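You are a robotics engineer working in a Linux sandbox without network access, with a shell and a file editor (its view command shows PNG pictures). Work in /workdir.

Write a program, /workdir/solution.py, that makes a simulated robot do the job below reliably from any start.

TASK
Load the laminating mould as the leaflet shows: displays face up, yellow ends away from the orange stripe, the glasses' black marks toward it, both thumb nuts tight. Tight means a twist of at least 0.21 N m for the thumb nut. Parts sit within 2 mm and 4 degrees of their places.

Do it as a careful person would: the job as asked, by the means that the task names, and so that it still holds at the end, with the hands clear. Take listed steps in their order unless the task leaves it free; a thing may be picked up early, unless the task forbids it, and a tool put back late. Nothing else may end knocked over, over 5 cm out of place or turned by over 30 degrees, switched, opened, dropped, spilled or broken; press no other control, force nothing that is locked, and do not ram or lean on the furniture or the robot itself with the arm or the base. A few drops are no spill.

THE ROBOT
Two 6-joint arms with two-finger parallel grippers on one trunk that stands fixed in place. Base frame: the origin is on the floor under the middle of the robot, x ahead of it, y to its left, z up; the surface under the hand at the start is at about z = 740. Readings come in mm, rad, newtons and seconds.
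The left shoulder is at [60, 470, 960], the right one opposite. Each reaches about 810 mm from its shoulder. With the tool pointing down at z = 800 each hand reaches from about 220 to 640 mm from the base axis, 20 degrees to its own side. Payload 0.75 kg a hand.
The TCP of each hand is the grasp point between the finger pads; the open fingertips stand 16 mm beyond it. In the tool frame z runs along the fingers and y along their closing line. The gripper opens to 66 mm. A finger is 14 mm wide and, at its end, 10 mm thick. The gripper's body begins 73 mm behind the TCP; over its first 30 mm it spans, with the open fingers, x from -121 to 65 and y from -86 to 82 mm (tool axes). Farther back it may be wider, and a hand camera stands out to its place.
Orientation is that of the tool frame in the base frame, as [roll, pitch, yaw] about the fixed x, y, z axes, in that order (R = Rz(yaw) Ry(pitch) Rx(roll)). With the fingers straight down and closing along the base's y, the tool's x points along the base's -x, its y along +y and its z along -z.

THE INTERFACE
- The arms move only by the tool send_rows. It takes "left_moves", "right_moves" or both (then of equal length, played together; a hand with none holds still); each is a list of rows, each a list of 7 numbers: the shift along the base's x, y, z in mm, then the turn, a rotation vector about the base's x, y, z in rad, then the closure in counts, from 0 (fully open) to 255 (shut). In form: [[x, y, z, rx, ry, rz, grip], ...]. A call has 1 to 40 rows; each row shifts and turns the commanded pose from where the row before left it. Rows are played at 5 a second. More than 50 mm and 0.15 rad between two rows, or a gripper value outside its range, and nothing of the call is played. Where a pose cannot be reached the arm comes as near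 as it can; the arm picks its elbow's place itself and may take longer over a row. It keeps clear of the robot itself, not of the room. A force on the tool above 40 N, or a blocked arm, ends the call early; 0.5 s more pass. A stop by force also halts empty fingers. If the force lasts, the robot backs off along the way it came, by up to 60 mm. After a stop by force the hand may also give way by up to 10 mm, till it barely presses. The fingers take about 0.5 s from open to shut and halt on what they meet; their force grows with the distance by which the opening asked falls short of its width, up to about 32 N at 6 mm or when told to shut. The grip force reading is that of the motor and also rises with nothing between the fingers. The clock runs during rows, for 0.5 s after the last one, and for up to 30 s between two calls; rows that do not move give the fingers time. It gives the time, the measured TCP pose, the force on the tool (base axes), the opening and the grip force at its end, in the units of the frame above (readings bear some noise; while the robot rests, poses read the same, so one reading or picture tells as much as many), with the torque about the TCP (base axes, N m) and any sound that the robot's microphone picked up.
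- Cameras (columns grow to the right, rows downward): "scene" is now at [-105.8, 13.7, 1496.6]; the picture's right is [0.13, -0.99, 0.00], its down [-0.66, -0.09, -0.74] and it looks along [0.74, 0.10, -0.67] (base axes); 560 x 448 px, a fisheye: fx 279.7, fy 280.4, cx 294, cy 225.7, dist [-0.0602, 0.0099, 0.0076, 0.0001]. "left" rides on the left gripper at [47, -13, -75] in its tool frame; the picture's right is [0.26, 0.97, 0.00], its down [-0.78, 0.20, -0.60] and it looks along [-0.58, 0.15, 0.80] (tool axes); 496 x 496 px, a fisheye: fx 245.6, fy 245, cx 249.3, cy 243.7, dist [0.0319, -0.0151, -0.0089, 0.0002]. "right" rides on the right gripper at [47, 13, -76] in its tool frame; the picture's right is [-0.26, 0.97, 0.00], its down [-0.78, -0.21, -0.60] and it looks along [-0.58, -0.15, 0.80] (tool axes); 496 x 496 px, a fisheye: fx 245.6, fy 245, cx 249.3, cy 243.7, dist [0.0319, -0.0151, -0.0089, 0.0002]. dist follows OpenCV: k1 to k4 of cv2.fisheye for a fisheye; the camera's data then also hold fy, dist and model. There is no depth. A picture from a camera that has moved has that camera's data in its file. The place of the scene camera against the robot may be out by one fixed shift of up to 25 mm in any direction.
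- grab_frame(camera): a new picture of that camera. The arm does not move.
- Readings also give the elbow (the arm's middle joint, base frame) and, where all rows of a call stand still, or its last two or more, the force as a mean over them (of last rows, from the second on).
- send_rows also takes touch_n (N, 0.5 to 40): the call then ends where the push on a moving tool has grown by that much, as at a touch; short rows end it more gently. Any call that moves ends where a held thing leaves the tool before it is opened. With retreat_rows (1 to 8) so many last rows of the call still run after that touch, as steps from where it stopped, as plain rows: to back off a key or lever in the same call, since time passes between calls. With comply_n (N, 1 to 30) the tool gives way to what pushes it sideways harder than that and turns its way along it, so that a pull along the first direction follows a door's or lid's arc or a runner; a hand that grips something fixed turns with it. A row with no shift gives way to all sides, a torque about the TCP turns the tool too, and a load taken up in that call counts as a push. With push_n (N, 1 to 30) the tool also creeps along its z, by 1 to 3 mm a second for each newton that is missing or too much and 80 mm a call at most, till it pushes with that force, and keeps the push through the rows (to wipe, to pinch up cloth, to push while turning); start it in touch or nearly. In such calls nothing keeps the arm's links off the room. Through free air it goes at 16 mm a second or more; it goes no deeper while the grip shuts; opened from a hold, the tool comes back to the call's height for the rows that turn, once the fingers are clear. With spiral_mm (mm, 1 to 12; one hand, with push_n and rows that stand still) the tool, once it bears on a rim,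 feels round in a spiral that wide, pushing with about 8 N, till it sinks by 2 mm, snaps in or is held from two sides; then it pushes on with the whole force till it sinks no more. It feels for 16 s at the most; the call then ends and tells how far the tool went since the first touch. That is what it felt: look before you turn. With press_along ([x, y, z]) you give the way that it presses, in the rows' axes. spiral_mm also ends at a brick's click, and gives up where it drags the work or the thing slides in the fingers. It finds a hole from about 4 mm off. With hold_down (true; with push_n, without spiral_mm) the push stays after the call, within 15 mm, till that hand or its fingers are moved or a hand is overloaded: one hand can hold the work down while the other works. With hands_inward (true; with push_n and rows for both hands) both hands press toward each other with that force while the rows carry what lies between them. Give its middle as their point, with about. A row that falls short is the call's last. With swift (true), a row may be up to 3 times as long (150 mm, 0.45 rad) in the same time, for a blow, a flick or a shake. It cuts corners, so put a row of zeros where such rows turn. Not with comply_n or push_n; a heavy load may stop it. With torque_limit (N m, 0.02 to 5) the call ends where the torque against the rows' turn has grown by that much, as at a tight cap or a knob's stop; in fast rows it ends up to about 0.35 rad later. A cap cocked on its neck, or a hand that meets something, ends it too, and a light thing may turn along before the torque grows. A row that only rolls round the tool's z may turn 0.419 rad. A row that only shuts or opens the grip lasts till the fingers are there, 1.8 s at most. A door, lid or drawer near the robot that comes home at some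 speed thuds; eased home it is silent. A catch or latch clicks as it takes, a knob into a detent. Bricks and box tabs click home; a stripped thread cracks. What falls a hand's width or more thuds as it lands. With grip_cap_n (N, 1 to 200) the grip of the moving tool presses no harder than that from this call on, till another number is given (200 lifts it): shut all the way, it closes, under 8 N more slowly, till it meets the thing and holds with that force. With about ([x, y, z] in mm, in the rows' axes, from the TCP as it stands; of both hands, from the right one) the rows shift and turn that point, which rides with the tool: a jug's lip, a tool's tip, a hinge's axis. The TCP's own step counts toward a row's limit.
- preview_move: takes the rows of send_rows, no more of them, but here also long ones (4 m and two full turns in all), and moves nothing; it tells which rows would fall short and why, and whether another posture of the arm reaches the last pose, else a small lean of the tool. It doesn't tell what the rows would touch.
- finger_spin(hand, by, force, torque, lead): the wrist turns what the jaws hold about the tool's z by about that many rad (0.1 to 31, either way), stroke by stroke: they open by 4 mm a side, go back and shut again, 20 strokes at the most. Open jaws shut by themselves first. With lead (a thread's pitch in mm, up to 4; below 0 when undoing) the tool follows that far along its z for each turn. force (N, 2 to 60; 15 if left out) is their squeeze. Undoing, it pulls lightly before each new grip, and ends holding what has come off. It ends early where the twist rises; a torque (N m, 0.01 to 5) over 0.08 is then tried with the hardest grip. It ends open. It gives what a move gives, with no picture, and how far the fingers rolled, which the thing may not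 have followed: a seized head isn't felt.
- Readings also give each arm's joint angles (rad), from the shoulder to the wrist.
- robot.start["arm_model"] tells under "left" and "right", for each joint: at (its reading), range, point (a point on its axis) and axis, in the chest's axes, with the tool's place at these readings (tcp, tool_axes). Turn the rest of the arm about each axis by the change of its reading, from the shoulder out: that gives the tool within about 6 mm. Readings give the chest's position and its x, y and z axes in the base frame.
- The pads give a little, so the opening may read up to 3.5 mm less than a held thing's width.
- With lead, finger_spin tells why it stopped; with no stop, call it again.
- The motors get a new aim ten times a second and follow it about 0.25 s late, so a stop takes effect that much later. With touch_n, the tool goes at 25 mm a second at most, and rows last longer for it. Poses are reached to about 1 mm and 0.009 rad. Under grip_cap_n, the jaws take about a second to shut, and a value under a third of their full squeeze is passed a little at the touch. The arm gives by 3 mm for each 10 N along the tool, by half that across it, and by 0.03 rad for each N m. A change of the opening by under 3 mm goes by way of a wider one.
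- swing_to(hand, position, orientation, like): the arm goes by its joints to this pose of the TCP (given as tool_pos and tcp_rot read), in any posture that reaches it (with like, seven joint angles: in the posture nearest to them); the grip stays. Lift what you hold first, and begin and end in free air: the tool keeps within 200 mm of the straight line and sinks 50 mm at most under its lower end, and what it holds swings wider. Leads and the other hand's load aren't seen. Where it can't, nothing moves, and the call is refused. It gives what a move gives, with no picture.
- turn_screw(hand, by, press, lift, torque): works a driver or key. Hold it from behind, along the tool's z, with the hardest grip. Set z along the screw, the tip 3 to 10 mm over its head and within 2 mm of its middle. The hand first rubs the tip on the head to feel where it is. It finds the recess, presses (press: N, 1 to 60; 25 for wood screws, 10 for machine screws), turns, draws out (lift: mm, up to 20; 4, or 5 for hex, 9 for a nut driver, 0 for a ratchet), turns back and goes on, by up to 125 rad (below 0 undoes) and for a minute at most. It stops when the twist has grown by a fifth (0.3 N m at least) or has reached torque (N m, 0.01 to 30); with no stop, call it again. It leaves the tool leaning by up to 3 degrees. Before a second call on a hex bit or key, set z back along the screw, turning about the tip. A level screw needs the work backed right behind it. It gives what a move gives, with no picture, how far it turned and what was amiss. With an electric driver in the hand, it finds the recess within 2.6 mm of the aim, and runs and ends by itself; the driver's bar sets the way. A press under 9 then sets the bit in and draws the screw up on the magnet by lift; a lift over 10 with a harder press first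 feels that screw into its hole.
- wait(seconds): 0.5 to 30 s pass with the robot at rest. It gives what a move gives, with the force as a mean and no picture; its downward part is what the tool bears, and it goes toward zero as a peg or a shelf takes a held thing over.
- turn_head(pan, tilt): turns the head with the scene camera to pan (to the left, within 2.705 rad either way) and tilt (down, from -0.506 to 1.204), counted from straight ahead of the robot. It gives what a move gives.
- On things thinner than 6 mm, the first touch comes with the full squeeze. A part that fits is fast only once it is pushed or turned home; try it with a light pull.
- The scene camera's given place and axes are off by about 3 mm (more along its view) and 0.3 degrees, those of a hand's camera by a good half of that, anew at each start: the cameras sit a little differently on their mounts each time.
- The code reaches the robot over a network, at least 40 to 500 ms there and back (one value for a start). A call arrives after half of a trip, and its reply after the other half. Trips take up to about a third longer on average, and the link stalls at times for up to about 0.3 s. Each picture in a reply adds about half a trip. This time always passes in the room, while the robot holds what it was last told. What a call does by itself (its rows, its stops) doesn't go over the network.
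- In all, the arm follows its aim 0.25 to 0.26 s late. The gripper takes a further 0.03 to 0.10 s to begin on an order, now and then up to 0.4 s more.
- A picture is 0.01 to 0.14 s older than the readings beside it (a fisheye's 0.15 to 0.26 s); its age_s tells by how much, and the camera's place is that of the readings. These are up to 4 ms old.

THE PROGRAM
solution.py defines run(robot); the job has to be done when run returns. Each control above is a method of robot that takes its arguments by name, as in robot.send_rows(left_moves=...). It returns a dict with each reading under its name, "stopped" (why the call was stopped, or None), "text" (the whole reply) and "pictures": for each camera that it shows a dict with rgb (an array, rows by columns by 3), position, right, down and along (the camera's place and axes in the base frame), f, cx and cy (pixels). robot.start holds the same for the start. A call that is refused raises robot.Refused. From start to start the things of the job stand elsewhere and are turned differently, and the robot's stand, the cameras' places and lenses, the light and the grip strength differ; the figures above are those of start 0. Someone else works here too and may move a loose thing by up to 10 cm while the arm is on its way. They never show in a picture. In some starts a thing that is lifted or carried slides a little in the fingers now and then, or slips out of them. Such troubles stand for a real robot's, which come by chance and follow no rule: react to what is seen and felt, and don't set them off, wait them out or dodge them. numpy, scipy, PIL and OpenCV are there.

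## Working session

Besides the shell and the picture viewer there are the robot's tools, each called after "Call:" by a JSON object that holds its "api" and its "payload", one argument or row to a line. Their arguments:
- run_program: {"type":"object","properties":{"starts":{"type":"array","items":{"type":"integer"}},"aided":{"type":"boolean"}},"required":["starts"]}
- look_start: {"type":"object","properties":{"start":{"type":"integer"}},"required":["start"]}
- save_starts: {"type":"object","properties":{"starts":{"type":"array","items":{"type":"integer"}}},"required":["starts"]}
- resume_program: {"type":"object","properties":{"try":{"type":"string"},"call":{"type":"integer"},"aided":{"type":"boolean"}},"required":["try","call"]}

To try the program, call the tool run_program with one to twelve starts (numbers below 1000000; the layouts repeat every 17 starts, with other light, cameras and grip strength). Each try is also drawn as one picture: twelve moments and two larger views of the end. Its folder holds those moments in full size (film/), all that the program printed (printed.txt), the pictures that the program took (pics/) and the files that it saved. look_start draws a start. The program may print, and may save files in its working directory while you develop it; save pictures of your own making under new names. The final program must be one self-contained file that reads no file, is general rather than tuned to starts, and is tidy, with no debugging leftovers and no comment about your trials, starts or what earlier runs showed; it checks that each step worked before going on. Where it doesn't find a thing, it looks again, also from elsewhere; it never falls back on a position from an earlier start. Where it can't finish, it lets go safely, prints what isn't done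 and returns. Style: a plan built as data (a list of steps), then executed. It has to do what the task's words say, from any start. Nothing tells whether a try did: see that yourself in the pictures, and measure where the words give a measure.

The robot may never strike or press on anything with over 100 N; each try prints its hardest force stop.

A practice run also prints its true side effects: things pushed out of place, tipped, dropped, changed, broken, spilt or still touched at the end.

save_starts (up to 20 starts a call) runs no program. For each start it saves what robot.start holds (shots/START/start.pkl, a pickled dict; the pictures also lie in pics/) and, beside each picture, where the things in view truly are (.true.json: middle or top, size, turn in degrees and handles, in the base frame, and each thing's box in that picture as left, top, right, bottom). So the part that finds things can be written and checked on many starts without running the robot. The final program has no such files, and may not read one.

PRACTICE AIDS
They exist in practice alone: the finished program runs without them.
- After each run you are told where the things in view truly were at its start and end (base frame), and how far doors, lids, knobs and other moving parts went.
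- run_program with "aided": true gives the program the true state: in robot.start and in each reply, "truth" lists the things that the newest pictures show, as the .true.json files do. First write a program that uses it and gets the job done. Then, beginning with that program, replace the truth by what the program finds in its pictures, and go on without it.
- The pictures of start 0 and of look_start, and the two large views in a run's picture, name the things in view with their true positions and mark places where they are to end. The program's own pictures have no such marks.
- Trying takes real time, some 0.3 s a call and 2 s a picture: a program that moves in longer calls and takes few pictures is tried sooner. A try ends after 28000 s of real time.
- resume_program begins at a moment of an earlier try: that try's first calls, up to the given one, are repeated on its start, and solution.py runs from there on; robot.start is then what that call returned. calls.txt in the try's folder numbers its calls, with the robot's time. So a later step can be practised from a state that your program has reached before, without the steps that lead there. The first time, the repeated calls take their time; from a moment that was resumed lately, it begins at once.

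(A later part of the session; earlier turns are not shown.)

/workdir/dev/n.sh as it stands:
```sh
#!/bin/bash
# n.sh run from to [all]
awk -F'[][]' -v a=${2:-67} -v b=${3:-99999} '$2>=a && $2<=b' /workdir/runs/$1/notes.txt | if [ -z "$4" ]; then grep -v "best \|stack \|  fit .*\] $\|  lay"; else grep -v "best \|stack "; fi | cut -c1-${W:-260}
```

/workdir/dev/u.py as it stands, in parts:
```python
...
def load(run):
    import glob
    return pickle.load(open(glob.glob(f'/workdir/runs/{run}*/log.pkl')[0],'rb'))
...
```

Call:
{"api": "run_program", "payload": {
  "starts": [9,14],
  "aided": true
}}

```text
start 9: the program ran to its end; ended at 969 s after 357 calls; force stops 0; side effects: none; picture: runs/018_start9/film.png
truly, at the start (base frame, mm): laminating mould middle [330.0, 25.0, 766.0], turned -90.0 degrees; end guide middle [356.0, -130.0, 751.0], turned -167.0 degrees; end guide middle [614.0, -266.0, 751.0], turned -65.0 degrees; end guide middle [332.0, -204.0, 751.0], turned -34.0 degrees; end guide middle [488.0, -180.0, 751.0], turned -103.0 degrees; silicone pad middle [587.0, 439.0, 744.0], turned -142.0 degrees; silicone pad middle [588.0, 271.0, 751.0], turned -126.0 degrees; bare display middle [499.0, -49.0, 754.0], turned 75.0 degrees; bare display middle [571.0, -7.0, 752.0], turned -124.0 degrees; cover glass middle [521.0, -61.0, 752.0], turned -122.0 degrees; cover glass middle [519.0, 30.0, 754.0], turned 99.0 degrees; press plate middle [331.0, 316.0, 759.0], turned -81.0 degrees; thumb nut middle [627.0, -115.0, 748.0], turned 129.0 degrees; thumb nut middle [398.0, -309.0, 748.0], turned 85.0 degrees; sheet rest middle [522.0, 148.0, 745.0], turned -92.0 degrees; battery cell middle [295.0, -405.0, 743.0], turned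 -84.0 degrees
truly, at the end (base frame, mm): laminating mould middle [308.0, -1.0, 766.0], turned -100.0 degrees; end guide middle [357.0, -136.0, 751.0], turned -172.0 degrees; end guide middle [614.0, -266.0, 751.0], turned -65.0 degrees; end guide middle [332.0, -204.0, 751.0], turned -34.0 degrees; end guide middle [488.0, -180.0, 751.0], turned -103.0 degrees; silicone pad middle [587.0, 439.0, 744.0], turned -142.0 degrees; silicone pad middle [588.0, 271.0, 751.0], turned -126.0 degrees; bare display middle [499.0, -49.0, 754.0], turned 75.0 degrees; bare display middle [571.0, -7.0, 752.0], turned -124.0 degrees; cover glass middle [521.0, -61.0, 752.0], turned -122.0 degrees; cover glass middle [519.0, 30.0, 754.0], turned 99.0 degrees; press plate middle [308.0, -1.0, 783.0], turned 81.0 degrees; thumb nut middle [338.0, 151.0, 748.0], turned -159.0 degrees; thumb nut middle [290.0, -104.0, 790.0], turned -162.0 degrees; battery cell middle [295.0, -470.0, 743.0], turned -90.0 degrees; earpiece middle [375.0, -470.0, 743.0], turned -96.0 degrees
Stopped: no hand gets at the thumb nut. Not done: tighten a thumb nut on each stud

start 14: the program ran to its end; ended at 279 s after 115 calls; force stops 0; side effects: wm plate is still touched; picture: runs/018_start14/film.png
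truly, at the start (base frame, mm): laminating mould middle [369.0, -74.0, 766.0], turned -90.0 degrees; end guide middle [310.0, -410.0, 751.0], turned -123.0 degrees; end guide middle [432.0, -388.0, 751.0], turned -61.0 degrees; end guide middle [463.0, -290.0, 751.0], turned 28.0 degrees; end guide middle [580.0, -288.0, 751.0], turned -8.0 degrees; silicone pad middle [535.0, 256.0, 753.0], turned -85.0 degrees; silicone pad middle [626.0, 196.0, 749.0], turned 153.0 degrees; bare display middle [632.0, 63.0, 749.0], turned -100.0 degrees; bare display middle [573.0, -78.0, 753.0], turned 29.0 degrees; cover glass middle [636.0, -402.0, 741.0], turned -155.0 degrees; cover glass middle [570.0, -142.0, 752.0], turned 30.0 degrees; press plate middle [353.0, 202.0, 759.0], turned -89.0 degrees; thumb nut middle [717.0, -263.0, 748.0], turned -143.0 degrees; thumb nut middle [367.0, -287.0, 748.0], turned -49.0 degrees; zoom camera middle [505.0, -465.0, 744.0], turned -90.0 degrees; sheet rest middle [561.0, 32.0, 745.0], turned -83.0 degrees
truly, at the end (base frame, mm): laminating mould middle [368.0, -73.0, 766.0], turned -90.0 degrees; end guide middle [310.0, -410.0, 751.0], turned -123.0 degrees; end guide middle [432.0, -388.0, 751.0], turned -61.0 degrees; end guide middle [463.0, -290.0, 751.0], turned 28.0 degrees; end guide middle [580.0, -288.0, 751.0], turned -8.0 degrees; silicone pad middle [535.0, 256.0, 753.0], turned -85.0 degrees; silicone pad middle [626.0, 196.0, 749.0], turned 153.0 degrees; bare display middle [632.0, 63.0, 749.0], turned -100.0 degrees; bare display middle [573.0, -78.0, 753.0], turned 29.0 degrees; cover glass middle [636.0, -402.0, 741.0], turned -155.0 degrees; cover glass middle [570.0, -142.0, 752.0], turned 30.0 degrees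; press plate middle [281.0, 598.0, 1016.0], turned -61.0 degrees; thumb nut middle [717.0, -263.0, 748.0], turned -143.0 degrees; thumb nut middle [367.0, -287.0, 748.0], turned -49.0 degrees; battery cell middle [345.0, -570.0, 743.0], turned -90.0 degrees; battery cell middle [345.0, -505.0, 743.0], turned -84.0 degrees
Stopped: the mould is not where it should be. Not done: set the press plate over the studs; tighten a thumb nut on each stud
```

```bash
cd /workdir && W=330 dev/n.sh 018_start9 60 400 | head -150; echo; W=200 dev/n.sh 018_start14 60 400 all | tail -32
```

```text
[61]   fit mould share 0.48 sup 108 cost 5.92 [-0.07  3.12  0.89  0.06  0.03  0.13] BAD
[63]   fit mould share 0.49 sup 31 cost 6.42 [-0.1   2.97 -1.93  0.11  0.03 -0.01] BAD
[63]   fit glass share 0.91 sup 46 cost 2.30 [ 0.58  0.11  0.2  -0.25 -0.04  0.23] BAD
[63]   fit display share 0.87 sup 53 cost 2.72 [ 1.2   0.88 -1.14 -0.08  0.09  0.02] BAD
[63]   fit thumb nut share 0.54 sup 56 cost 7.89 [ 0.06  0.46 -2.23  0.03  0.02 -0.  ] BAD
[63] MOVE pla(324,318,-0.1)L 0.0/0.2 p0,0,17 =(323,27,24)
[65] MOVE pla(324,318,-0.1)L* 0.0/0.2 p0,0,17 =(323,27,24)
[71] settled 2.33
[72] down [ 0.54  0.64  0.64 -0.07  0.19 -0.11] [0.4, -0.4, -1.3]
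[73] closed 20.00 23.80 [ 0.63  0.21  0.64 -0.08  0.11  0.11]
[75] in hand 20.00 [-0.25 -0.23  0.36  0.01  0.16 -0.03] 0.00
[75] MOVE pla(321,320,32.0)LH 0.0/0.2 p0,0,16 =(323,27,24)
[80] settled 1.37
[82] off [-1.18 -0.95  0.19 -0.15  0.13  0.02] 1.54 -0.24 0.62
[82] lowered [0.7, -2.0, -3.1]
[86] off [-0.88 -0.62 -0.57  0.34 -0.07  0.  ] 1.10 -1.07 -0.07
[86] MOVE nut(393,-307,-0.3)R 0.0/0.2 p0,0,6 =(324,-76,49)
[89] MOVE nut(393,-307,-0.4)R* 0.0/0.2 p0,0,6 =(324,-76,49)
[93] settled 1.06
[94] down [ 0.75  1.33  1.26 -0.22 -0.07  0.02] [-1.0, 0.4, -0.2]
[95] closed 28.50 13.20 [ 0.53  1.22  1.26 -0.19 -0.13  0.11]
[97] in hand 28.50 [-1.17  2.05 -0.34 -0.5   0.15  0.35] 0.00
[97] MOVE nut(390,-307,21.2)RH 0.0/0.2 p1,-2,6 =(324,-76,49)
[101] settled 0.48
[103] off [ 0.01 -0.53 -0.21 -0.12 -0.03  0.2 ] 0.57 -0.24 -0.18
[103] lowered [-0.7, -1.7, 1.4]
[104] before [105.97  -0.34  75.81] nut [103.93  -0.35  53.67] 28.50 [-1.3, -0.5, -0.7] [-0.04, 0.02, -0.01] None
[105] spiral time: 308.2|left_tool_pos: [271.1, 599.4, 1022.7]|left_tcp_rot: [3.136, 0.004, -2.64]|left_ft_force: [0.2, 0.6, -0.8]|left_mean force: [-0.4, -0.24, -0.02]|left_moment: [-0.03, 0.02, -0.04]|left_finger_gap: 65.8|left_grip_force: 0.1|left_joint angles: [-0.546, -0.361, 0.0, 2.063, -0.005, 1.436, -0.045]|left_elbow: [
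[107] rolled 3.52 3.52 [105.26  -0.76  65.87] nut [104.49  -0.69  43.65] 27.40 [4.6, 11.6, -0.4] [0.2, -0.25, 0.02] None
[111]   fit mould share 0.08 sup 46 cost 11.16 [ 0.55 -3.1   0.52 -0.05 -0.01  0.99] BAD
[111]   fit press plate share 0.05 sup 35 cost 1.68 [ 1.25  0.89  0.22 -0.08 -0.06 -0.33] BAD
[111]   fit thumb nut share 0.11 sup 34 cost 8.38 [-1.32  3.57  2.56 -0.13 -0.15 -2.62] BAD
[113] nut [104.    0.   48.3] [323.66  27.35] -89.75 settled 2.62
[114] closed [102.28  -4.3   72.06] nut [104.    0.   48.3] 0.00 [-1.2, 0.2, -1.3] [0.1, -0.03, -0.06] None
[115] rolled 5.59 9.10 [107.41  -1.33  70.81] nut [104.    0.   48.3] 0.00 [-1.1, -4.2, 0.2] [-0.01, -0.06, 0.09] None
[119]   fit mould share 0.01 sup 6 cost 0.38 [ 0.22 -0.73 -0.27 -0.01 -0.02 -0.23] BAD
[119]   fit press plate share 0.04 sup 29 cost 1.34 [-0.1  -1.19  0.44 -0.1  -0.05 -0.49] BAD
[119]   fit thumb nut share 0.00 sup 0 cost 0.19 [-0.18 -0.51 -0.59  0.    0.   -2.36] BAD
[120] nut [104.     0.    47.19] [323.66  27.35] -89.75 settled 0.45
[121] closed [103.81   0.09  69.56] nut [104.     0.    47.19] 0.00 [2.4, 1.9, -1.1] [-0.07, 0.01, 0.02] None
[122] rolled 5.60 14.70 [108.5   -2.07  66.51] nut [104.     0.    47.19] 0.00 [-2.1, -2.5, -0.9] [0.02, -0.01, 0.03] None
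[126]   fit mould share 0.03 sup 14 cost 10.57 [ 2.83 -4.04  0.94 -0.08  0.08  1.01] BAD
[126]   fit press plate share 0.04 sup 30 cost 2.62 [ 2.58 -0.32  0.49 -0.18 -0.21 -0.12] BAD
[126]   fit thumb nut share 0.00 sup 1 cost 0.43 [-0.68 -1.25 -0.12  0.02 -0.03 -0.22] BAD
[127] nut [104.     0.    46.07] [323.66  27.35] -89.75 settled 0.23
[128] closed [104.88  -0.48  68.3 ] nut [104.     0.    46.07] 0.00 [0.8, -0.2, -0.4] [0.03, -0.02, -0.04] None
[129] rolled 5.60 20.30 [107.38  -1.36  66.99] nut [104.     0.    46.07] 0.00 [-1.0, -2.4, -0.1] [0.05, 0.02, 0.02] None
[133]   fit mould share 0.02 sup 8 cost 1.81 [-1.78 -0.54  0.86 -0.01  0.03 -0.12] BAD
[133]   fit press plate share 0.02 sup 14 cost 0.64 [-1.   -0.65  0.1   0.04 -0.   -0.6 ] BAD
[133]   fit thumb nut share 0.00 sup 0 cost 0.10 [ 0.62  0.31 -0.01 -0.    0.01 -0.45] BAD
[135] nut [104.     0.    44.96] [323.66  27.35] -89.75 settled 1.83
[136] closed [105.15   0.89  66.24] nut [104.     0.    44.96] 0.10 [-0.3, -0.2, 0.3] [-0.04, 0.04, 0.0] None
[137] rolled 5.60 25.90 [106.97   0.06  64.93] nut [104.     0.    44.96] 0.10 [-0.5, -1.0, -1.6] [0.0, 0.02, 0.02] None
[141]   fit mould share 0.02 sup 9 cost 0.57 [-0.41 -0.22  0.26 -0.01  0.02 -0.74] BAD
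[141]   fit press plate share 0.04 sup 31 cost 6.38 [ 4.62 -1.65  0.9  -0.18 -0.25 -0.64] BAD
[141]   fit thumb nut share 0.00 sup 1 cost 0.04 [-0.33 -0.23 -0.    0.01 -0.01  1.59] BAD
[143] nut [104.     0.    43.85] [323.66  27.35] -89.75 settled 1.30
[144] closed [104.17   1.56  66.88] nut [104.     0.    43.85] 0.00 [-0.7, -1.4, 0.7] [0.05, -0.08, -0.02] None
[145] rolled 5.59 31.49 [104.5   -0.21  66.1 ] nut [104.     0.    43.85] 0.00 [0.1, -0.4, -0.6] [-0.03, 0.06, 0.05] None
[149]   fit mould share 0.03 sup 15 cost 10.63 [-0.16 -4.4   0.33 -0.01  0.04  3.34] BAD
[149]   fit press plate share 0.03 sup 26 cost 3.80 [ 4.05 -1.93  0.58 -0.06 -0.18  0.06] BAD
[149]   fit thumb nut share 0.00 sup 0 cost 0.23 [ 1.12  0.55  0.   -0.01  0.01 -1.27] BAD
[151] nut [104.     0.    42.74] [323.66  27.35] -89.75 settled 1.32
[152] closed [103.32   1.22  65.49] nut [104.     0.    42.74] 0.00 [0.5, 0.6, -0.2] [0.04, 0.04, 0.0] None
[156] rolled 5.59 37.08 [105.39  -0.59  64.12] nut [104.     0.    42.74] 0.00 [-1.4, -2.1, -1.1] [0.06, 0.02, 0.04] None
[160]   fit mould share 0.02 sup 7 cost 0.46 [-1.79  0.16  0.17  0.    0.02 -0.08] BAD
[160]   fit press plate share 0.08 sup 58 cost 29.82 [ -3.21 -10.53   2.5   -0.3   -0.17  -2.56] BAD
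[160]   fit thumb nut share 0.00 sup 0 cost 0.58 [ 1.88  0.73  0.04 -0.01  0.    3.43] BAD
[161] nut [104.     0.    41.62] [323.66  27.35] -89.75 settled 0.99
[162] closed [104.64  -0.48  64.67] nut [104.     0.    41.62] 0.00 [-0.1, -0.3, -0.4] [0.04, 0.0, 0.0] None
[166] rolled 5.59 42.67 [105.6   -1.46  64.62] nut [104.     0.    41.62] 0.00 [-0.5, -1.4, 0.5] [-0.04, 0.02, 0.04] None
[170]   fit mould share 0.04 sup 22 cost 15.35 [-4.41 -8.02  1.79 -0.06  0.15  0.38] BAD
[170]   fit press plate share 0.05 sup 37 cost 13.46 [ 3.06 -6.54  2.04 -0.16  0.5   0.84] BAD
[170]   fit thumb nut share 0.00 sup 0 cost 0.10 [-0.83 -0.49 -0.02  0.01 -0.01  0.9 ] BAD
[170] nut [104.   0.  41.] [323.66  27.35] -89.75 settled 0.68
[171] closed [103.42  -0.06  65.48] nut [104.   0.  41.] 0.00 [1.9, 2.4, -0.4] [0.0, 0.05, 0.02] None
[175] rolled 5.59 48.26 [106.02  -1.54  64.62] nut [104.   0.  41.] 0.00 [-0.6, -0.9, 0.5] [-0.09, 0.05, 0.05] None
[179]   fit mould share 0.04 sup 16 cost 9.68 [-0.09 -5.11  0.58 -0.02  0.07  3.76] BAD
[179]   fit press plate share 0.35 sup 239 cost 37.77 [-3.92 -0.4  -0.33  0.1   0.2  -9.3 ] BAD
[179]   fit thumb nut share 0.01 sup 3 cost 1.95 [ 0.74 -5.62 -0.16  0.02 -0.01 -1.11] BAD
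[181] nut [104.   0.  41.] [323.66  27.35] -89.75 settled 1.89
[182] closed [104.38  -1.31  63.03] nut [104.   0.  41.] 0.00 [-0.3, 0.0, -1.0] [0.0, 0.03, -0.03] None
[186] rolled 5.58 53.84 [103.67  -1.57  64.48] nut [104.   0.  41.] 0.00 [-0.9, -2.7, 0.2] [0.01, -0.01, 0.09] None
[190]   fit mould share 0.29 sup 108 cost 65.30 [ -2.52 -16.46   1.52  -0.1   -0.08  -9.06] BAD
[190]   fit press plate share 0.10 sup 77 cost 33.09 [ -2.01 -10.74   3.    -0.46  -0.35  -4.14] BAD
[190]   fit thumb nut share 0.06 sup 23 cost 12.83 [  2.97 -14.96  -0.45   0.07  -0.01   9.17] BAD
[192] nut [104.   0.  41.] [323.66  27.35] -89.75 settled 1.43
[193] closed [103.53  -1.27  63.53] nut [104.   0.  41.] 0.10 [0.4, 0.2, 0.0] [-0.06, 0.03, -0.01] None
[197]   fit mould share 0.07 sup 32 cost 16.40 [ -2.55 -12.11   0.65  -0.04   0.02  -2.3 ] BAD
[197]   fit press plate share 0.36 sup 255 cost 31.00 [-2.18  0.    0.31 -0.02  0.04 -9.43] BAD
[197]   fit thumb nut share 0.00 sup 0 cost 0.02 [ 0.32  0.35 -0.    0.01 -0.01 -0.98] BAD
[197] nut [104.   0.  41.] [323.66  27.35] -89.75 settled 0.62
[198] closed [103.64  -0.4   63.53] nut [104.   0.  41.] 0.00 [-0.2, -0.8, -0.3] [0.01, -0.09, -0.03] None
[199] tq 0.05 0.044 [0.04, -0.11, 0.09] 0.00 None []
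[200] tq 0.10 0.091 [-0.07, 0.02, 0.06] 0.00 None []
[201] tq 0.15 0.149 [-0.03, 0.06, 0.02] 0.00 None []
[202] tq 0.20 0.189 [0.02, -0.02, 0.07] 0.00 None []
[203] tq 0.25 0.241 [0.03, -0.05, 0.06] 0.00 None []
[204] tq 0.30 0.292 [0.03, -0.04, 0.08] 0.00 None []
[205] tq 0.35 0.344 [-0.07, 0.06, 0.04] 0.00 None []
[206] tq 0.40 0.396 [0.04, -0.03, 0.05] 0.00 None []
[207] tq 0.45 0.440 [0.0, -0.05, 0.07] 0.00 None []
[208] tq 0.50 0.498 [0.0, 0.04, 0.05] 0.00 None []
[209] tq 0.55 0.541 [-0.03, -0.04, 0.05] 0.00 None []
[210] tq 0.60 0.594 [-0.07, -0.03, 0.03] 0.00 None []
[211] tq 0.65 0.644 [0.02, -0.06, 0.03] 0.00 None []
[212] tq 0.70 0.686 [-0.09, 0.04, 0.09] 0.00 None []
[213] tq 0.75 0.740 [-0.04, 0.0, 0.08] 0.00 None []
[214] tq 0.80 0.798 [0.09, -0.02, 0.06] 0.00 None []
[215] tq 0.85 0.840 [0.01, 0.0, 0.1] 0.00 None []
[216] tq 0.90 0.890 [0.05, -0.05, 0.04] 0.00 None []
[217] tq 0.95 0.943 [-0.04, 0.05, 0.05] 0.00 None []
[218] tq 1.00 0.997 [0.05, -0.01, 0.01] 0.00 None []
[219] tq 1.05 1.042 [-0.01, 0.03, 0.05] 0.00 None []
[220] tq 1.10 1.093 [-0.04, 0.04, 0.05] 0.00 None []
[221] tq 1.15 1.142 [0.03, -0.02, 0.02] 0.00 None []
[222] tq 1.20 1.194 [0.06, -0.06, 0.06] 0.00 None []
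[223] tq 1.25 1.245 [0.0, 0.07, 0.06] 0.00 None []
[224] tq 1.30 1.294 [0.09, -0.04, 0.07] 0.00 None []
[225] tq 1.35 1.346 [-0.04, 0.04, 0.02] 0.00 None []
[226] tq 1.40 1.388 [0.04, -0.05, 0.04] 0.00 None []
[227] tq 1.45 1.438 [-0.03, 0.01, 0.04] 0.00 None []
[228] tq 1.50 1.494 [0.03, -0.02, 0.07] 0.00 None []
[229] tq 1.55 1.543 [-0.06, 0.09, 0.03] 0.00 None []
[230] tq 1.60 1.595 [-0.03, 0.04, 0.03] 0.00 None []
[231] tq 1.65 1.648 [-0.03, 0.07, 0.03] 0.00 None []
[232] tq 1.70 1.691 [-0.05, 0.04, 0.03] 0.00 None []
[233] tq 1.75 1.744 [0.06, -0.02, 0.09] 0.00 None []
[234] tq 1.80 1.786 [-0.02, 0.0, 0.08] 0.00 None []
[235] tq 1.85 1.842 [-0.01, -0.05, 0.0] 0.00 None []
[236] tq 1.90 1.889 [-0.02, 0.04, 0.06] 0.00 None []
[237] tq 1.95 1.938 [0.03, -0.01, 0.05] 0.00 None []
[238] tq 2.00 1.990 [-0.06, 0.04, 0.08] 0.00 None []
[240] tq 1.98 1.990 [0.05, -0.02, -0.09] 0.00 None []
[241] tq 1.96 1.966 [-0.04, 0.01, -0.03] 0.00 None []
[242] tq 1.94 1.943 [-0.01, 0.0, -0.05] 0.00 None []
[243] tq 1.92 1.924 [-0.03, 0.06, -0.05] 0.00 None []
[244] tq 1.90 1.903 [0.03, -0.09, -0.04] 0.00 None []
[245] tq 1.88 1.889 [-0.03, -0.01, -0.07] 0.00 None []
[246] tq 1.86 1.870 [0.07, 0.0, -0.12] 0.00 None []
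[247] tq 1.84 1.840 [-0.05, -0.05, 0.0] 0.00 None []
[249] tq 1.88 1.875 [0.06, -0.02, 0.04] 0.00 None []
[250] tq 1.92 1.906 [-0.01, -0.04, 0.07] 0.00 None []
[251] tq 1.96 1.955 [0.03, -0.01, 0.07] 0.00 None []
[252] tq 2.00 1.988 [-0.06, -0.03, 0.1] 0.00 None []
[253] tq 2.04 2.039 [0.04, 0.01, 0.05] 0.00 None []
[254] tq 2.08 2.074 [0.03, -0.07, 0.07] 0.00 None []
[255] tq 2.12 2.116 [-0.06, 0.02, 0.03] 0.00 None []
[256] tq 2.16 2.157 [0.04, -0.02, 0.1] 0.00 None []
[257] tq 2.20 2.191 [-0.04, 0.05, 0.04] 0.00 None []

[91]   fit press plate share 0.88 sup 808 cost 1.08 [ 0.1   0.01 -0.1   0.06 -0.21  0.02] 
[91]   fit mould share 0.53 sup 471 cost 8.94 [ 1.56 -0.52  1.86 -0.06 -0.29 -0.15] 
[91] off [-0.21  0.17  4.06  0.34 -0.4   0.27] 0.87 2.87 5.26
[91] lowered [-1.6, 3.6, -3.0]
[94] settled 2.43
[96]   fit press plate share 0.88 sup 821 cost 29.93 [-0.69 -0.31  0.1  -0.47  1.06 -0.15] 
[96] TROUBLE the mould is not where it should be
[96] MOVE pla(369,-80,48.5)LH 0.0/0.7 l0.46 p0,6,20 =(367,-75,23)
[98]   fit press plate share 0.88 sup 825 cost 0.58 [-0.01  0.03  0.01 -0.01  0.12 -0.1 ] 
[98] TROUBLE the mould is not where it should be
[98] MOVE pla(368,-76,55.5)LH 0.0/0.7 l0.46 p0,6,20 =(367,-75,23)
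[100]   fit press plate share 0.89 sup 830 cost 0.17 [ 0.02  0.01 -0.01 -0.02  0.06 -0.06] 
[100] TROUBLE the mould is not where it should be
[100] MOVE pla(368,-75,55.9)LH 0.0/0.7 l0.46 p0,6,20 =(367,-75,23)
[102]   fit press plate share 0.89 sup 831 cost 0.04 [ 0.02 -0.    0.01  0.01  0.02 -0.03] 
[102] TROUBLE the mould is not where it should be
[102] MOVE pla(367,-75,56.5)LH 0.0/0.7 l0.46 p0,6,20 =(367,-75,23)
[104]   fit press plate share 0.89 sup 831 cost 0.01 [ 0.02  0.   -0.    0.   -0.01 -0.02] 
[104] TROUBLE the mould is not where it should be
[104] MOVE pla(367,-75,55.6)LH 0.0/0.7 l0.46 p0,6,20 =(367,-75,23)
[106]   fit press plate share 0.90 sup 839 cost 0.01 [ 0.    0.   -0.   -0.01 -0.01 -0.02] 
[106] TROUBLE the mould is not where it should be
[106] MOVE pla(367,-74,56.0)LH 0.0/0.7 l0.46 p0,6,20 =(367,-75,23)
[108]   fit press plate share 0.89 sup 830 cost 0.01 [ 0.02  0.   -0.01  0.01 -0.02 -0.01] 
[108] TROUBLE the mould is not where it should be
[108] MOVE pla(367,-76,58.0)LH 0.0/0.7 l0.46 p0,6,20 =(367,-75,23)
[110]   fit press plate share 0.89 sup 831 cost 0.01 [ 0.01  0.   -0.   -0.   -0.02 -0.01] 
[110] TROUBLE the mould is not where it should be
[110] MOVE pla(366,-75,53.7)LH 0.0/0.7 l0.46 p0,6,20 =(367,-75,23)
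[112]   fit press plate share 0.88 sup 828 cost 0.02 [ 0.03 -0.01 -0.01  0.   -0.02  0.01] 
[112] TROUBLE the mould is not where it should be
[115] END cpu 47.38
```

```bash
cd /workdir/dev && python - <<'E'
import pickle
L=pickle.load(open('../runs/018_start9/log.pkl','rb'))
for i in range(103,112):
    n,kw,r=L[i]
    print(i,n,{k:v for k,v in kw.items() if 'moves' not in k},r.get('time'),r.get('right_tool_pos'),r.get('right_ft_force'),r.get('right_finger_gap'),[l for l in r['text'].split('\n') if not l.startswith(('left_','right_','chest','head','time'))][:3] if n!='grab_frame' else [(t['name'][-5:],t['centre'],t['yaw'],t['tilt']) for t in r['truth'] if t['name'].split()[-1] in('nut','mould','plate')])
for i in range(258,len(L)):
    n,kw,r=L[i]
    if 'spiral_mm' in kw:
      for i in range(i-2,i+4):
        n,kw,r=L[i]
        print(i,n,{k:v for k,v in kw.items() if 'moves' not in k},r.get('time'),r.get('left_tool_pos'),r.get('left_ft_force'),r.get('left_finger_gap'),[l for l in r['text'].split('\n') if not l.startswith(('left_','right_','chest','head','time'))][:3] if n!='grab_frame' else [(t['name'][-5:],t['centre'],t['yaw'],t['tilt']) for t in r['truth'] if t['name'].split()[-1] in('nut','mould','plate')])
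E
cd ..; W=220 dev/n.sh 018_start9 258 400 | grep -v " tq \|BAD" | head -40
```

```text
103 grab_frame {'camera': 'right'} None None None None [('mould', [330.0, 25.0, 766.0], -90.0, 0), ('plate', [329.0, 26.0, 783.0], 90.0, 0), ('b nut', [627.0, -115.0, 748.0], 129.0, 0), ('b nut', [330.0, -78.0, 804.0], 30.0, 1)]
104 send_rows {} 290.3 [328.1, -75.6, 815.9] [-1.3, -0.5, -0.7] 28.5 ["right joints allow a turn about the tool's z of: [3.491, -2.443]"]
105 send_rows {'push_n': 6, 'spiral_mm': 5} 308.2 [327.5, -77.4, 808.8] [5.2, 10.7, 6.3] 27.4 ["right joints allow a turn about the tool's z of: [3.491, -2.443]", 'the right tool went since the first touch: [-2.0, -4.1, -5.9]']
106 grab_frame {'camera': 'right'} None None None None [('mould', [330.0, 25.0, 766.0], -90.0, 0), ('plate', [329.0, 26.0, 783.0], 90.0, 0), ('b nut', [627.0, -115.0, 748.0], 129.0, 0), ('b nut', [329.0, -79.0, 797.0], 23.0, 0)]
107 send_rows {'torque_limit': 0.25} 314.3 [328.3, -77.0, 806.7] [4.6, 11.6, -0.4] 27.4 ["right joints allow a turn about the tool's z of: [0.0, -5.934]"]
108 send_rows {} 315.8 [326.8, -89.5, 802.4] [1.0, 1.4, 0.5] 46.2 ["right joints allow a turn about the tool's z of: [0.0, -5.934]"]
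109 send_rows {} 324.4 [331.5, -84.2, 811.9] [-1.6, -3.4, -0.7] 46.6 ["right joints allow a turn about the tool's z of: [5.76, -0.349]"]
110 send_rows {} 325.9 [332.6, -82.1, 812.8] [2.4, 4.8, -1.2] 46.3 ["right joints allow a turn about the tool's z of: [5.934, -0.175]"]
111 grab_frame {'camera': 'right'} None None None None [('mould', [317.0, 19.0, 766.0], -96.0, 0), ('plate', [317.0, 20.0, 783.0], 84.0, 0), ('b nut', [306.0, -84.0, 796.0], 39.0, 0)]
[269] open [104.18   0.23  65.12] nut [104.   0.  41.] 45.70 [-1.5, -1.2, 0.2] [-0.06, 0.03, 0.04] None
[276] off [-11.8  -34.98  -1.28  -7.95   2.54  -5.68] 37.64 -3.40 0.72
[276] MOVE nut(621,-111,-0.1)R 0.9/3.4 l-0.60 p2,5,9 >(262,182,0)
[278] MOVE nut(621,-112,-0.1)R* 0.6/5.6 l-0.45 p5,3,9 >(437,-104,0)
[283] settled 2.76
[284] down [ 0.67 -1.02 -0.46  0.11  0.17  0.01] [-7.6, -4.0, 1.6]
[285] closed 29.50 13.80 [-3.2  -1.15 -1.97  0.13 -0.52  0.06]
[287] in hand 29.50 [ 0.74  0.42 -5.51  0.26  0.06 -0.16] 0.00
[287] MOVE nut(622,-113,13.2)RH 0.0/4.9 l-0.45 p4,2,14 >(266,-152,0)
[289] TROUBLE the thumb nut is not seen in the hand
[289] MOVE nut(266,-153,11.4)RH 0.0/4.4 l-0.45 p4,2,14 >(264,-133,0)
[293] settled 1.01
[295] off [ 0.35 -1.24  0.66 -0.34 -0.05 -0.43] 1.37 0.57 0.75
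[295] lowered [-1.8, -4.4, 4.4]
[299] MOVE nut(267,-134,-0.2)L 0.5/2.7 l0.30 p-6,0,8 >(350,188,0)
[302] MOVE nut(266,-133,-0.4)L* 0.5/2.7 l0.30 p-6,0,8 >(288,180,0)
[307] settled 1.60
[308] down [ 1.99 -0.09 -3.42  0.3   0.28  0.13] [1.7, -1.8, -0.3]
[309] closed 27.50 13.70 [ 3.64 -6.1  -5.98  0.97  1.08 -0.01]
[311] in hand 27.40 [ 4.4   0.99 -8.59  0.44 -8.06 -0.29] 0.00
[311] MOVE nut(272,-130,17.8)LH 0.0/2.2 l0.44 p-8,0,18 >(276,191,0)
[313] !! send_rows None ["left hand out of reach, approached as far as the arm can: row 11 (row 11: the arm would meet the robot's body; short by 7.0 mm and 0.0 rad)"]
[315] !! send_rows None ["left hand out of reach, approached as far as the arm can: row 2 (row 2: the arm would meet the robot's body; short by 7.0 mm and 0.017 rad)"]
[316] !! send_rows None ["left hand out of reach, approached as far as the arm can: row 1 (row 1: the arm would meet the robot's body; short by 4.0 mm and 0.0 rad)"]
[316] settled 5.23
[317] !! send_rows None ["left hand out of reach, approached as far as the arm can: row 1 (row 1: the arm would meet the robot's body; short by 3.0 mm and 0.0 rad)"]
[318] off [-2.4   3.58 21.63  1.13  0.06 -0.17] 4.33 21.34 21.92
[318] lowered [0.1, -2.3, 8.1]
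[326] TROUBLE the thumb nut is not where it should be
[330] MOVE nut(331,153,-0.2)L 0.1/2.1 l0.15 p3,5,7 >(369,182,0)
[332] MOVE nut(331,153,-0.3)L* 0.1/2.1 l0.15 p3,5,7 >(320,177,0)
[334] MOVE None
[337] TROUBLE no hand gets at the thumb nut
[337] MOVE None
[340] TROUBLE no hand gets at the thumb nut
[340] MOVE None
[343] TROUBLE no hand gets at the thumb nut
[343] MOVE None
[346] TROUBLE no hand gets at the thumb nut
[346] MOVE None
```

```bash
cd /workdir && W=200 dev/n.sh 018_start14 63 96 all | cut -c1-170; cd dev; python v2.py 018_14:87,91,96 018_9:82,86,103 z=0,0,496
```

```text
[63]   fit mould share 0.78 sup 39 cost 0.54 [-0.88 -0.07 -0.58  0.01  0.04 -0.03] BAD
[63]   fit leaflet share 0.95 sup 340 cost 0.20 [ 1.14  0.76  0.44 -0.13 -0.27 -0.09] 
[63]   fit leaflet share 0.91 sup 232 cost 2.15 [-5.81 -0.46  0.33  0.01  0.17  0.02] 
[63]   fit leaflet share 0.89 sup 232 cost 1.48 [ 3.66 -2.55 -0.64 -0.07 -0.33 -0.09] 
[63]   fit leaflet share 0.95 sup 188 cost 1.17 [ 2.22  2.43  1.71  0.32 -0.27  0.26] 
[63]   fit leaflet share 0.91 sup 212 cost 0.70 [ 0.99  0.4  -0.11 -0.06 -0.78 -0.44] 
[63]   fit leaflet share 0.90 sup 245 cost 3.63 [ 6.68  0.8  -0.64  0.17  0.46  1.03] 
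[63]   fit press plate share 0.88 sup 674 cost 1.83 [-0.63  0.37 -0.09 -0.17 -0.17 -0.04] 
[63]   fit press plate share 0.86 sup 493 cost 7.14 [ 1.56 -0.15 -0.78  0.26  0.13  0.11] 
[63]   fit press plate share 0.82 sup 399 cost 7.53 [ 0.51 -1.42  1.17  0.27 -0.22  0.01] 
[63]   fit press plate share 0.73 sup 387 cost 13.56 [-0.11 -0.19  0.3   0.61 -0.06 -0.01] 
[63]   fit pad share 0.97 sup 318 cost 0.32 [-0.32 -0.98  1.23 -0.56 -1.94  0.18] 
[63]   fit pad share 0.93 sup 259 cost 24.25 [ 0.98  1.26 -2.8   0.43  2.41 -0.32] 
[63]   fit pad share 0.95 sup 261 cost 3.26 [ 1.05 -0.06  0.39  0.26 -0.51  0.11] 
[63]   fit pad share 0.95 sup 225 cost 13.49 [-0.44  1.7  -0.16  0.24  0.16 -0.09] 
[63]   fit pad share 0.95 sup 300 cost 0.09 [ 0.09  0.67  0.19 -0.79 -0.32  0.27] 
[63]   fit pad share 0.96 sup 275 cost 6.83 [-0.44 -1.    1.9   0.64  0.2  -0.09] 
[63]   fit pad share 0.93 sup 253 cost 7.79 [ 1.26 -0.07 -1.69  0.03  0.   -0.12] 
[63]   fit pad share 0.96 sup 202 cost 4.81 [-0.7  -1.25 -1.35  0.29  0.17 -0.04] 
[63]   fit glass share 0.96 sup 506 cost 0.07 [0.21 0.05 1.46 0.1  0.51 0.05] 
[63]   fit glass share 0.95 sup 490 cost 20.58 [-2.05 -1.56 -2.85 -0.19 -0.21 -0.03] 
[63]   fit glass share 0.97 sup 360 cost 16.73 [ 2.46  0.59  0.95  0.24 -0.2  -0.05] 
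[63]   fit glass share 0.94 sup 343 cost 3.90 [ 1.54  0.27  1.23  0.05 -0.24 -0.12] 
[63]   fit display share 0.89 sup 345 cost 0.22 [-0.06  0.98 -2.04  0.01  0.5   0.08] 
[63]   fit display share 0.89 sup 301 cost 5.69 [ 1.06 -0.94  1.39 -0.17  0.1  -0.03] 
[63]   fit display share 0.82 sup 245 cost 19.10 [-2.75  2.23  0.61  0.28 -0.76 -0.05] 
[63]   fit display share 0.91 sup 234 cost 4.22 [ 0.43 -1.4   0.15 -0.06  0.05 -0.04] 
[63]   fit display share 0.87 sup 338 cost 0.49 [-0.33 -1.42 -2.92 -0.54  0.12 -0.35] 
[63]   fit display share 0.88 sup 360 cost 9.97 [-2.41  1.68  1.74  0.58  0.21  0.33] 
[63]   fit display share 0.79 sup 245 cost 17.97 [ 3.55 -0.39  0.04 -0.17 -0.02  0.03] 
[63]   fit display share 0.81 sup 243 cost 10.84 [ 2.75 -0.51 -0.72 -0.03 -0.29  0.16] 
[63]   fit glass share 0.96 sup 283 cost 0.11 [-0.83 -0.61 -0.02  0.16 -0.04  0.02] 
[63]   fit glass share 0.95 sup 295 cost 0.76 [ 0.32  0.62 -0.48 -0.02 -0.05  0.07] 
[63]   fit glass share 0.95 sup 288 cost 8.37 [ 0.81 -0.26  1.66 -0.13  0.02  0.03] 
[63]   fit glass share 0.98 sup 279 cost 7.97 [ 0.91  1.6  -0.06 -0.11 -0.   -0.13] 
[63]   fit sheet rest share 0.66 sup 1103 cost 12.07 [-0.66 -0.07  1.33  0.33 -0.41  0.08] 
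[63]   fit sheet rest share 0.70 sup 747 cost 4.32 [ 1.27  0.26  2.08 -0.06  0.03 -0.04] 
[63]   fit sheet rest share 0.80 sup 925 cost 10.17 [ 1.28  1.19  1.24 -0.06  0.28  0.05] 
[63]   fit sheet rest share 0.72 sup 469 cost 5.08 [-0.72 -0.08 -0.4   0.04 -0.12 -0.29] 
[63]   fit end guide share 0.74 sup 494 cost 0.79 [ 0.59  0.51  0.96 -0.01  0.02  0.04] 
[63]   fit end guide share 0.77 sup 297 cost 2.42 [-0.43 -1.04  0.01 -0.03 -0.03 -0.03] 
[63]   fit end guide share 0.69 sup 315 cost 2.02 [-0.85 -0.39  0.04  0.   -0.03 -0.03] 
[63]   fit end guide share 0.65 sup 394 cost 0.20 [ 0.09  0.1   0.16  0.06  0.03 -0.1 ] 
[63]   fit end guide share 0.73 sup 409 cost 1.84 [ 0.6   0.4  -0.3   0.1   0.01  0.01] 
[63]   fit end guide share 0.65 sup 313 cost 5.07 [-0.6  -0.99  0.56  0.06  0.05  0.03] 
[63]   fit end guide share 0.61 sup 197 cost 2.16 [ 0.53 -0.41  0.18 -0.1   0.02  0.1 ] 
[63]   fit thumb nut share 0.63 sup 93 cost 0.12 [ 0.01 -0.32  0.09 -0.04 -0.01  0.39] 
[63]   fit thumb nut share 0.75 sup 126 cost 11.32 [ 0.23  2.25  1.2   0.02 -0.07 -0.52] 
[63]   fit thumb nut share 0.78 sup 99 cost 5.24 [ 0.49 -1.43 -1.38  0.02  0.02  0.1 ] 
[63]   fit thumb nut share 0.77 sup 88 cost 3.15 [ 0.41 -0.17 -1.75 -0.    0.01 -0.05] 
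[63]   fit end guide share 0.63 sup 378 cost 0.47 [ 0.46 -0.38  0.75  0.01  0.01  0.04] 
[63]   fit end guide share 0.70 sup 419 cost 3.75 [-0.37  0.99  0.77  0.   -0.02 -0.  ] 
[63]   fit end guide share 0.62 sup 283 cost 25.02 [-1.75 -1.31 -2.05 -0.    0.02  0.01] 
[63]   fit end guide share 0.64 sup 202 cost 1.29 [-0.19 -0.46  0.2   0.01 -0.01 -0.  ] 
[63]   fit thumb nut share 0.68 sup 108 cost 3.08 [-0.28  0.64 -2.02 -0.02 -0.01  0.11] 
[63]   fit thumb nut share 0.66 sup 99 cost 3.84 [-0.28 -0.45 -1.77 -0.01  0.01  0.16] 
[63]   fit thumb nut share 0.67 sup 99 cost 6.23 [ 0.01 -0.51 -2.6   0.02  0.01 -0.09] 
[63]   fit thumb nut share 0.61 sup 80 cost 8.58 [ 0.36  0.32 -1.83 -0.01  0.02  0.21] 
[63]   fit end guide share 0.66 sup 372 cost 1.59 [-0.23 -0.75  1.23 -0.04  0.03  0.17] 
[63]   fit end guide share 0.62 sup 373 cost 7.79 [ 0.22  1.63  0.7  -0.03  0.04 -0.1 ] 
[63]   fit end guide share 0.57 sup 323 cost 7.39 [-0.16 -1.34 -1.05 -0.01 -0.02 -0.12] 
[63]   fit end guide share 0.61 sup 261 cost 3.02 [ 0.86  0.43  0.3   0.    0.04 -0.01] 
[63]   lay glass [-1.17  0.13  0.22] 0.31
[63]   lay pad [ 0.68  0.34 -1.06] 0.55
[63]   lay pad [ 1.34 -0.49  0.94] 0.79
[63]   lay glass [-1.43 -0.25 -0.35] 0.50
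[63]   lay display [ 0.1   0.1  -0.07] 0.01
[63]   lay display [-0.45  0.32 -1.31] 0.73
[63] MOVE pla(354,199,-0.0)L 0.3/1.2 l0.45 p0,6,20 =(367,-76,23)
[65]   fit press plate share 0.92 sup 803 cost 2.82 [-0.13  1.01 -0.53 -0.    0.04  0.02] 
[65] MOVE pla(354,199,-0.1)L* 0.3/1.2 l0.45 p0,6,20 =(367,-76,24)
[67]   fit press plate share 0.89 sup 927 cost 7.51 [-0.55  1.43  0.11 -0.07 -0.01 -0.11] 
[68] settled 1.17
[69] down [ 1.31  0.27 -0.95 -0.01  0.1  -0.15] [-0.3, -0.5, 0.3]
[70] closed 19.80 30.40 [ 1.24  0.49 -0.11 -0.07  0.19 -0.18]
[72]   fit press plate share 0.90 sup 846 cost 0.18 [ 0.07 -0.31 -0.78 -0.33  0.01 -0.08] 
[72] in hand 19.80 [ 0.06 -0.31 -0.72 -0.33  0.   -0.07] 0.00
[72] MOVE pla(350,202,27.7)LH 0.0/0.9 l0.46 p0,6,20 =(367,-75,24)
[74]   fit press plate share 0.87 sup 814 cost 0.18 [-0.08 -0.12 -0.13 -0.04 -0.05 -0.01] 
[74]   fit mould share 0.98 sup 303 cost 9.96 [-0.11 -0.8  -0.95 -0.05  0.28 -0.5 ] 
[76] settled 1.23
[78]   fit press plate share 0.87 sup 804 cost 0.28 [ 0.01  0.02 -0.02  0.07 -0.11  0.03] 
[78]   fit mould share 0.53 sup 473 cost 6.37 [ 1.16  0.21  0.94 -0.13 -0.39  0.08] 
[78] off [-0.47 -0.68  4.75 -0.04 -0.16  0.12] 1.11 4.37 5.14
[78] lowered [-0.5, -3.0, 0.1]
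[81] settled 0.54
[83]   fit press plate share 0.87 sup 806 cost 1.53 [ 0.04  0.16  0.13  0.19 -0.19  0.17] 
[83]   fit mould share 0.52 sup 405 cost 24.22 [-1.16  0.28 -3.33 -0.19 -0.14  0.55] 
[83] off [ 1.71 -0.86 11.72  0.57 -0.5   0.03] 1.96 10.08 13.37
[83] lowered [0.5, -2.2, -2.0]
[86] settled 1.77
[88]   fit press plate share 0.89 sup 836 cost 2.13 [ 0.12 -0.19  0.05 -0.26 -0.29  0.04] 
[88]   fit mould share 0.84 sup 127 cost 2.49 [ 0.38 -0.33  0.52 -0.05 -0.21  0.16] 
[88] off [ 1.68  2.85 20.44  0.56 -1.22  0.7 ] 4.83 17.32 23.56
[88] lowered [-6.0, 10.4, 9.1]
[89] settled 0.86
[91]   fit press plate share 0.88 sup 808 cost 1.08 [ 0.1   0.01 -0.1   0.06 -0.21  0.02] 
[91]   fit mould share 0.53 sup 471 cost 8.94 [ 1.56 -0.52  1.86 -0.06 -0.29 -0.15] 
[91] off [-0.21  0.17  4.06  0.34 -0.4   0.27] 0.87 2.87 5.26
[91] lowered [-1.6, 3.6, -3.0]
[94] settled 2.43
[96]   fit press plate share 0.88 sup 821 cost 29.93 [-0.69 -0.31  0.1  -0.47  1.06 -0.15] 
[96] TROUBLE the mould is not where it should be
[96] MOVE pla(369,-80,48.5)LH 0.0/0.7 l0.46 p0,6,20 =(367,-75,23)
```

View /workdir/pics/a.png

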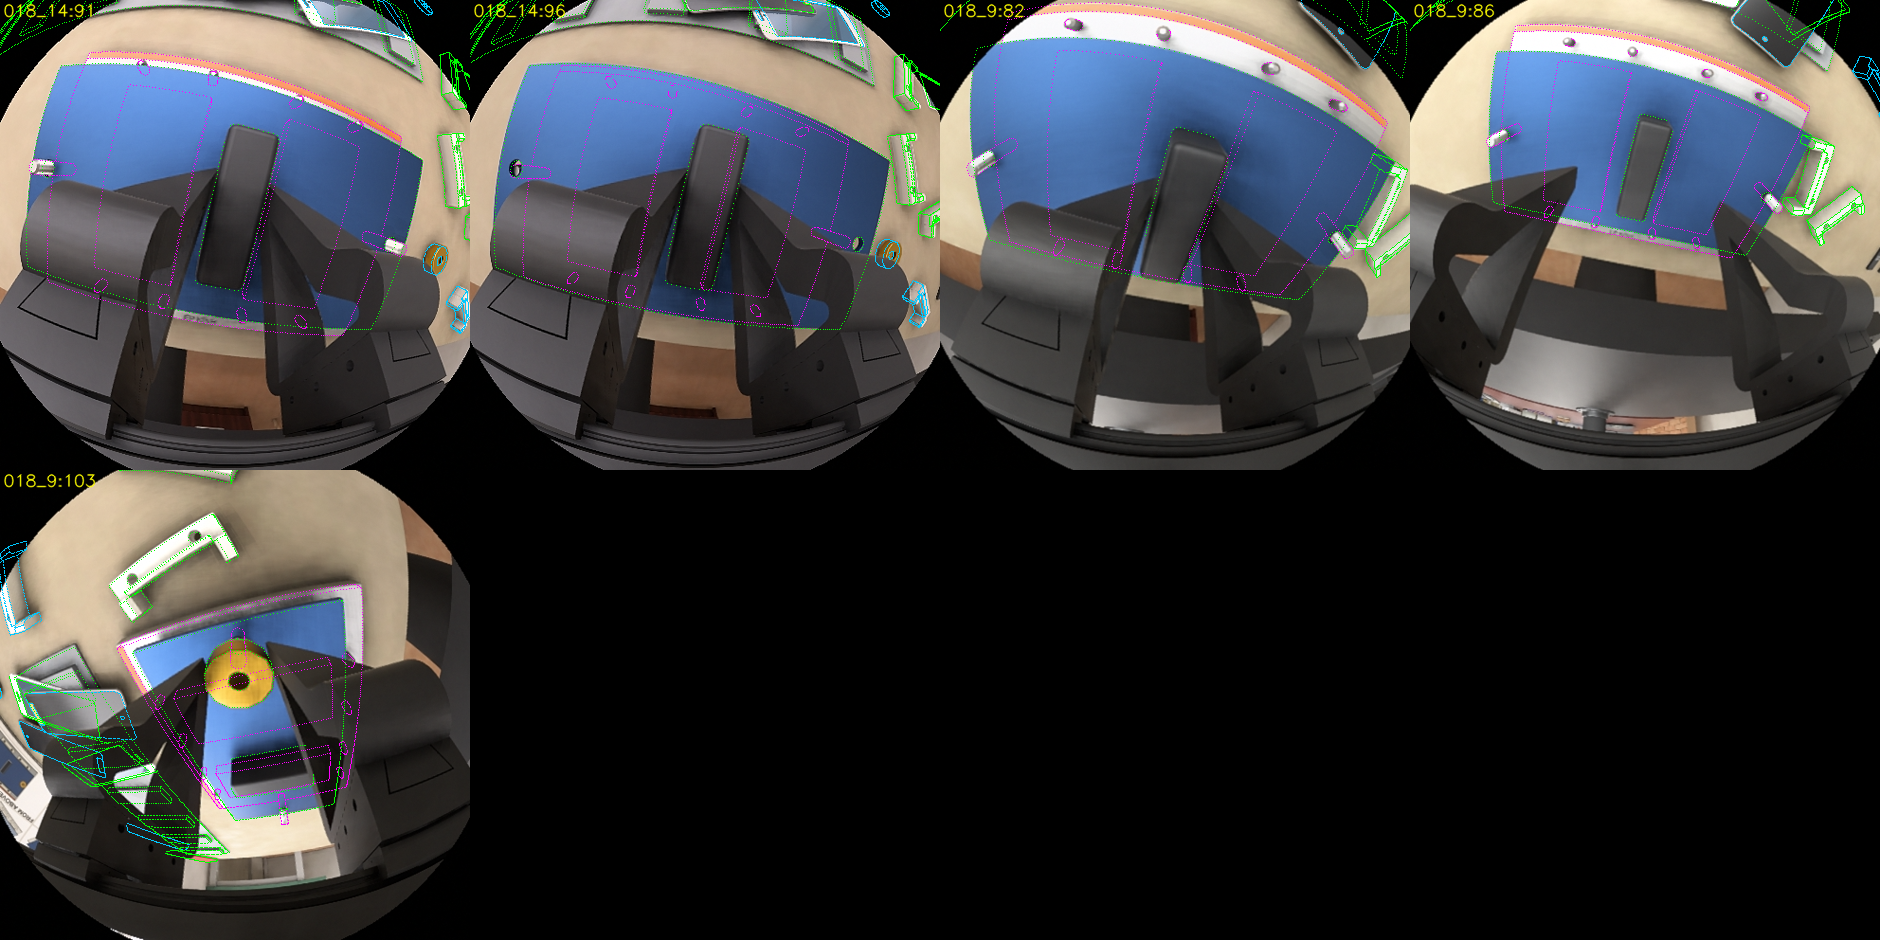

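```bash
cd /workdir
W=170 dev/n.sh 016_start1 190 900 | grep -v "settled\|lowered\|BAD" | tail -50; echo; W=170 dev/n.sh 016_start11 190 900 | grep -v "settled\|lowered\|BAD" | tail -42
```

```text
[207] MOVE dis(538,210,25.3)LH 0.0/0.2 l0.15 p0,22,-1 =(377,87,28)
[213] off [-0.02  0.93 -1.12 -0.19  0.09 -0.02] 0.94 -1.36 -0.88
[216] off [-0.22  1.88  0.83  1.29 -0.68 -0.06] 1.94 -0.85 2.51
[216] MOVE gla(636,352,8.3)L 0.2/2.2 l0.30 p0,6,2 >(578,339,10)
[218] MOVE gla(636,352,8.2)L* 0.2/2.2 l0.30 p0,6,2 >(573,427,10)
[223] down [ 0.11 -0.31  3.97  0.01  0.16  0.04] [-4.7, 0.9, 1.5]
[224] closed 57.30 8.80 [-0.4  -0.42  4.56  0.09 -0.    0.01]
[226] in hand 57.30 [-0.07 -0.85  3.39  0.12 -0.02 -0.09] 5.99
[226] MOVE gla(635,353,20.7)LH 0.0/2.1 l0.30 p0,7,-1 >(568,345,10)
[230] off [ 0.44 -0.88  0.28 -0.11 -0.18 -0.1 ] 1.08 0.08 0.48
[233] MOVE dis(663,381,-1.1)L 4.8/5.2 l0.30 s12 p0,6,2 =(376,183,28)
[235] MOVE dis(661,381,-1.3)L* 6.7/7.5 l0.45 s12 p0,26,3 =(376,183,28)
[238] down [ 0.4  -0.69  1.52  0.26  0.34  0.17] [-8.6, -0.3, 2.7]
[239] closed 57.50 8.70 [-0.16 -1.71  1.16  0.32  0.04  0.47]
[241] in hand 57.60 [-1.15  4.39 -3.22 11.24  0.89 -3.42] 5.42
[241] MOVE dis(660,376,11.3)LH 0.0/0.4 l0.25 p0,22,1 =(376,183,28)
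[242] !! send_rows stopped in row 5 (left hand): the held thing left the tool; the commanded pose is now the measured one []
[243] MOVE dis(657,370,2.7)LH 0.0/0.6 l0.37 r-0.05 p-1,24,41 =(377,183,28)
[247] TROUBLE the display is not where it should be
[255] MOVE gla(568,343,11.0)L 0.0/2.1 p0,0,0 >(607,430,10)
[257] MOVE gla(568,343,11.0)L* 0.0/2.1 p0,0,0 >(600,444,10)
[260] down [ 1.1  -1.03  2.2   0.14 -0.08  0.  ] [-5.1, 1.5, 1.0]
[261] closed 57.10 8.70 [ 1.21 -3.13  1.67  0.66 -0.06  0.03]
[263] in hand 57.10 [-0.07  1.24  1.76  0.09  0.31  0.29] 6.23
[263] MOVE gla(573,343,25.7)LH 0.0/2.1 p0,-1,-1 >(603,421,10)
[268] off [ 1.37 -0.48  2.2   0.08 -0.42  0.2 ] 1.68 1.91 2.50
[271] MOVE dis(533,338,4.1)L 0.3/0.5 p0,0,0 =(377,183,28)
[277] TROUBLE the display is not where it should be
[286] MOVE gla(603,421,10.5)L 0.0/2.0 p0,0,0 >(559,422,10)
[288] MOVE gla(604,422,10.6)L* 0.0/2.1 p0,0,0 >(553,433,10)
[292] down [-1.12  0.93  0.82 -0.37 -0.29 -0.05] [-4.0, 0.6, 0.6]
[293] closed 57.80 9.80 [-0.41  0.23  2.76  0.01 -0.    0.19]
[295] in hand 57.80 [-0.   -0.08  2.13 -0.31 -0.45  0.11] 6.61
[295] MOVE gla(604,422,24.8)LH 0.0/2.0 p0,0,-2 >(557,426,10)
[299] off [-0.27  0.33 -0.77  0.08  0.16  0.07] 0.49 -0.94 -0.61
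[302] MOVE None
[305] TROUBLE no hand gets at the display
[305] MOVE None
[308] TROUBLE no hand gets at the display
[308] MOVE None
[311] TROUBLE no hand gets at the display
[311] MOVE None
[314] TROUBLE no hand gets at the display
[314] MOVE None
[317] TROUBLE no hand gets at the display
[317] MOVE None
[320] TROUBLE no hand gets at the display
[320] MOVE None
[323] TROUBLE no hand gets at the display
[325] END cpu 95.82

[195] down [ 0.79  1.85  1.55 -0.01  0.24 -0.25] [-6.5, 3.2, 0.4]
[196] closed 0.00 23.70 [ 3.24  3.72  0.39 -0.4   0.81 -0.3 ]
[198] TROUBLE the fingers missed the glass
[198] MOVE gla(646,223,9.9)L 2.2/4.9 l-0.60 r0.06 p0,-15,2 >(575,358,11)
[200] MOVE gla(642,249,10.6)L* 3.6/6.3 l-0.45 p0,3,3 >(560,376,11)
[205] down [-2.2  -1.51 -0.77  0.51 -0.68  0.01] [2.4, -1.5, 2.6]
[206] closed 57.30 8.70 [ 0.11  0.07  1.82 -0.07 -0.13 -0.34]
[208] in hand 57.30 [-0.02  0.72  0.86 -0.32  0.03 -0.11] 6.21
[208] MOVE gla(644,249,27.4)LH 0.0/2.7 l-0.44 p0,2,2 >(566,381,11)
[210] MOVE gla(565,381,21.5)LH SHOVE2.0[0,-16,1]g66
[210] END cpu 65.26
```

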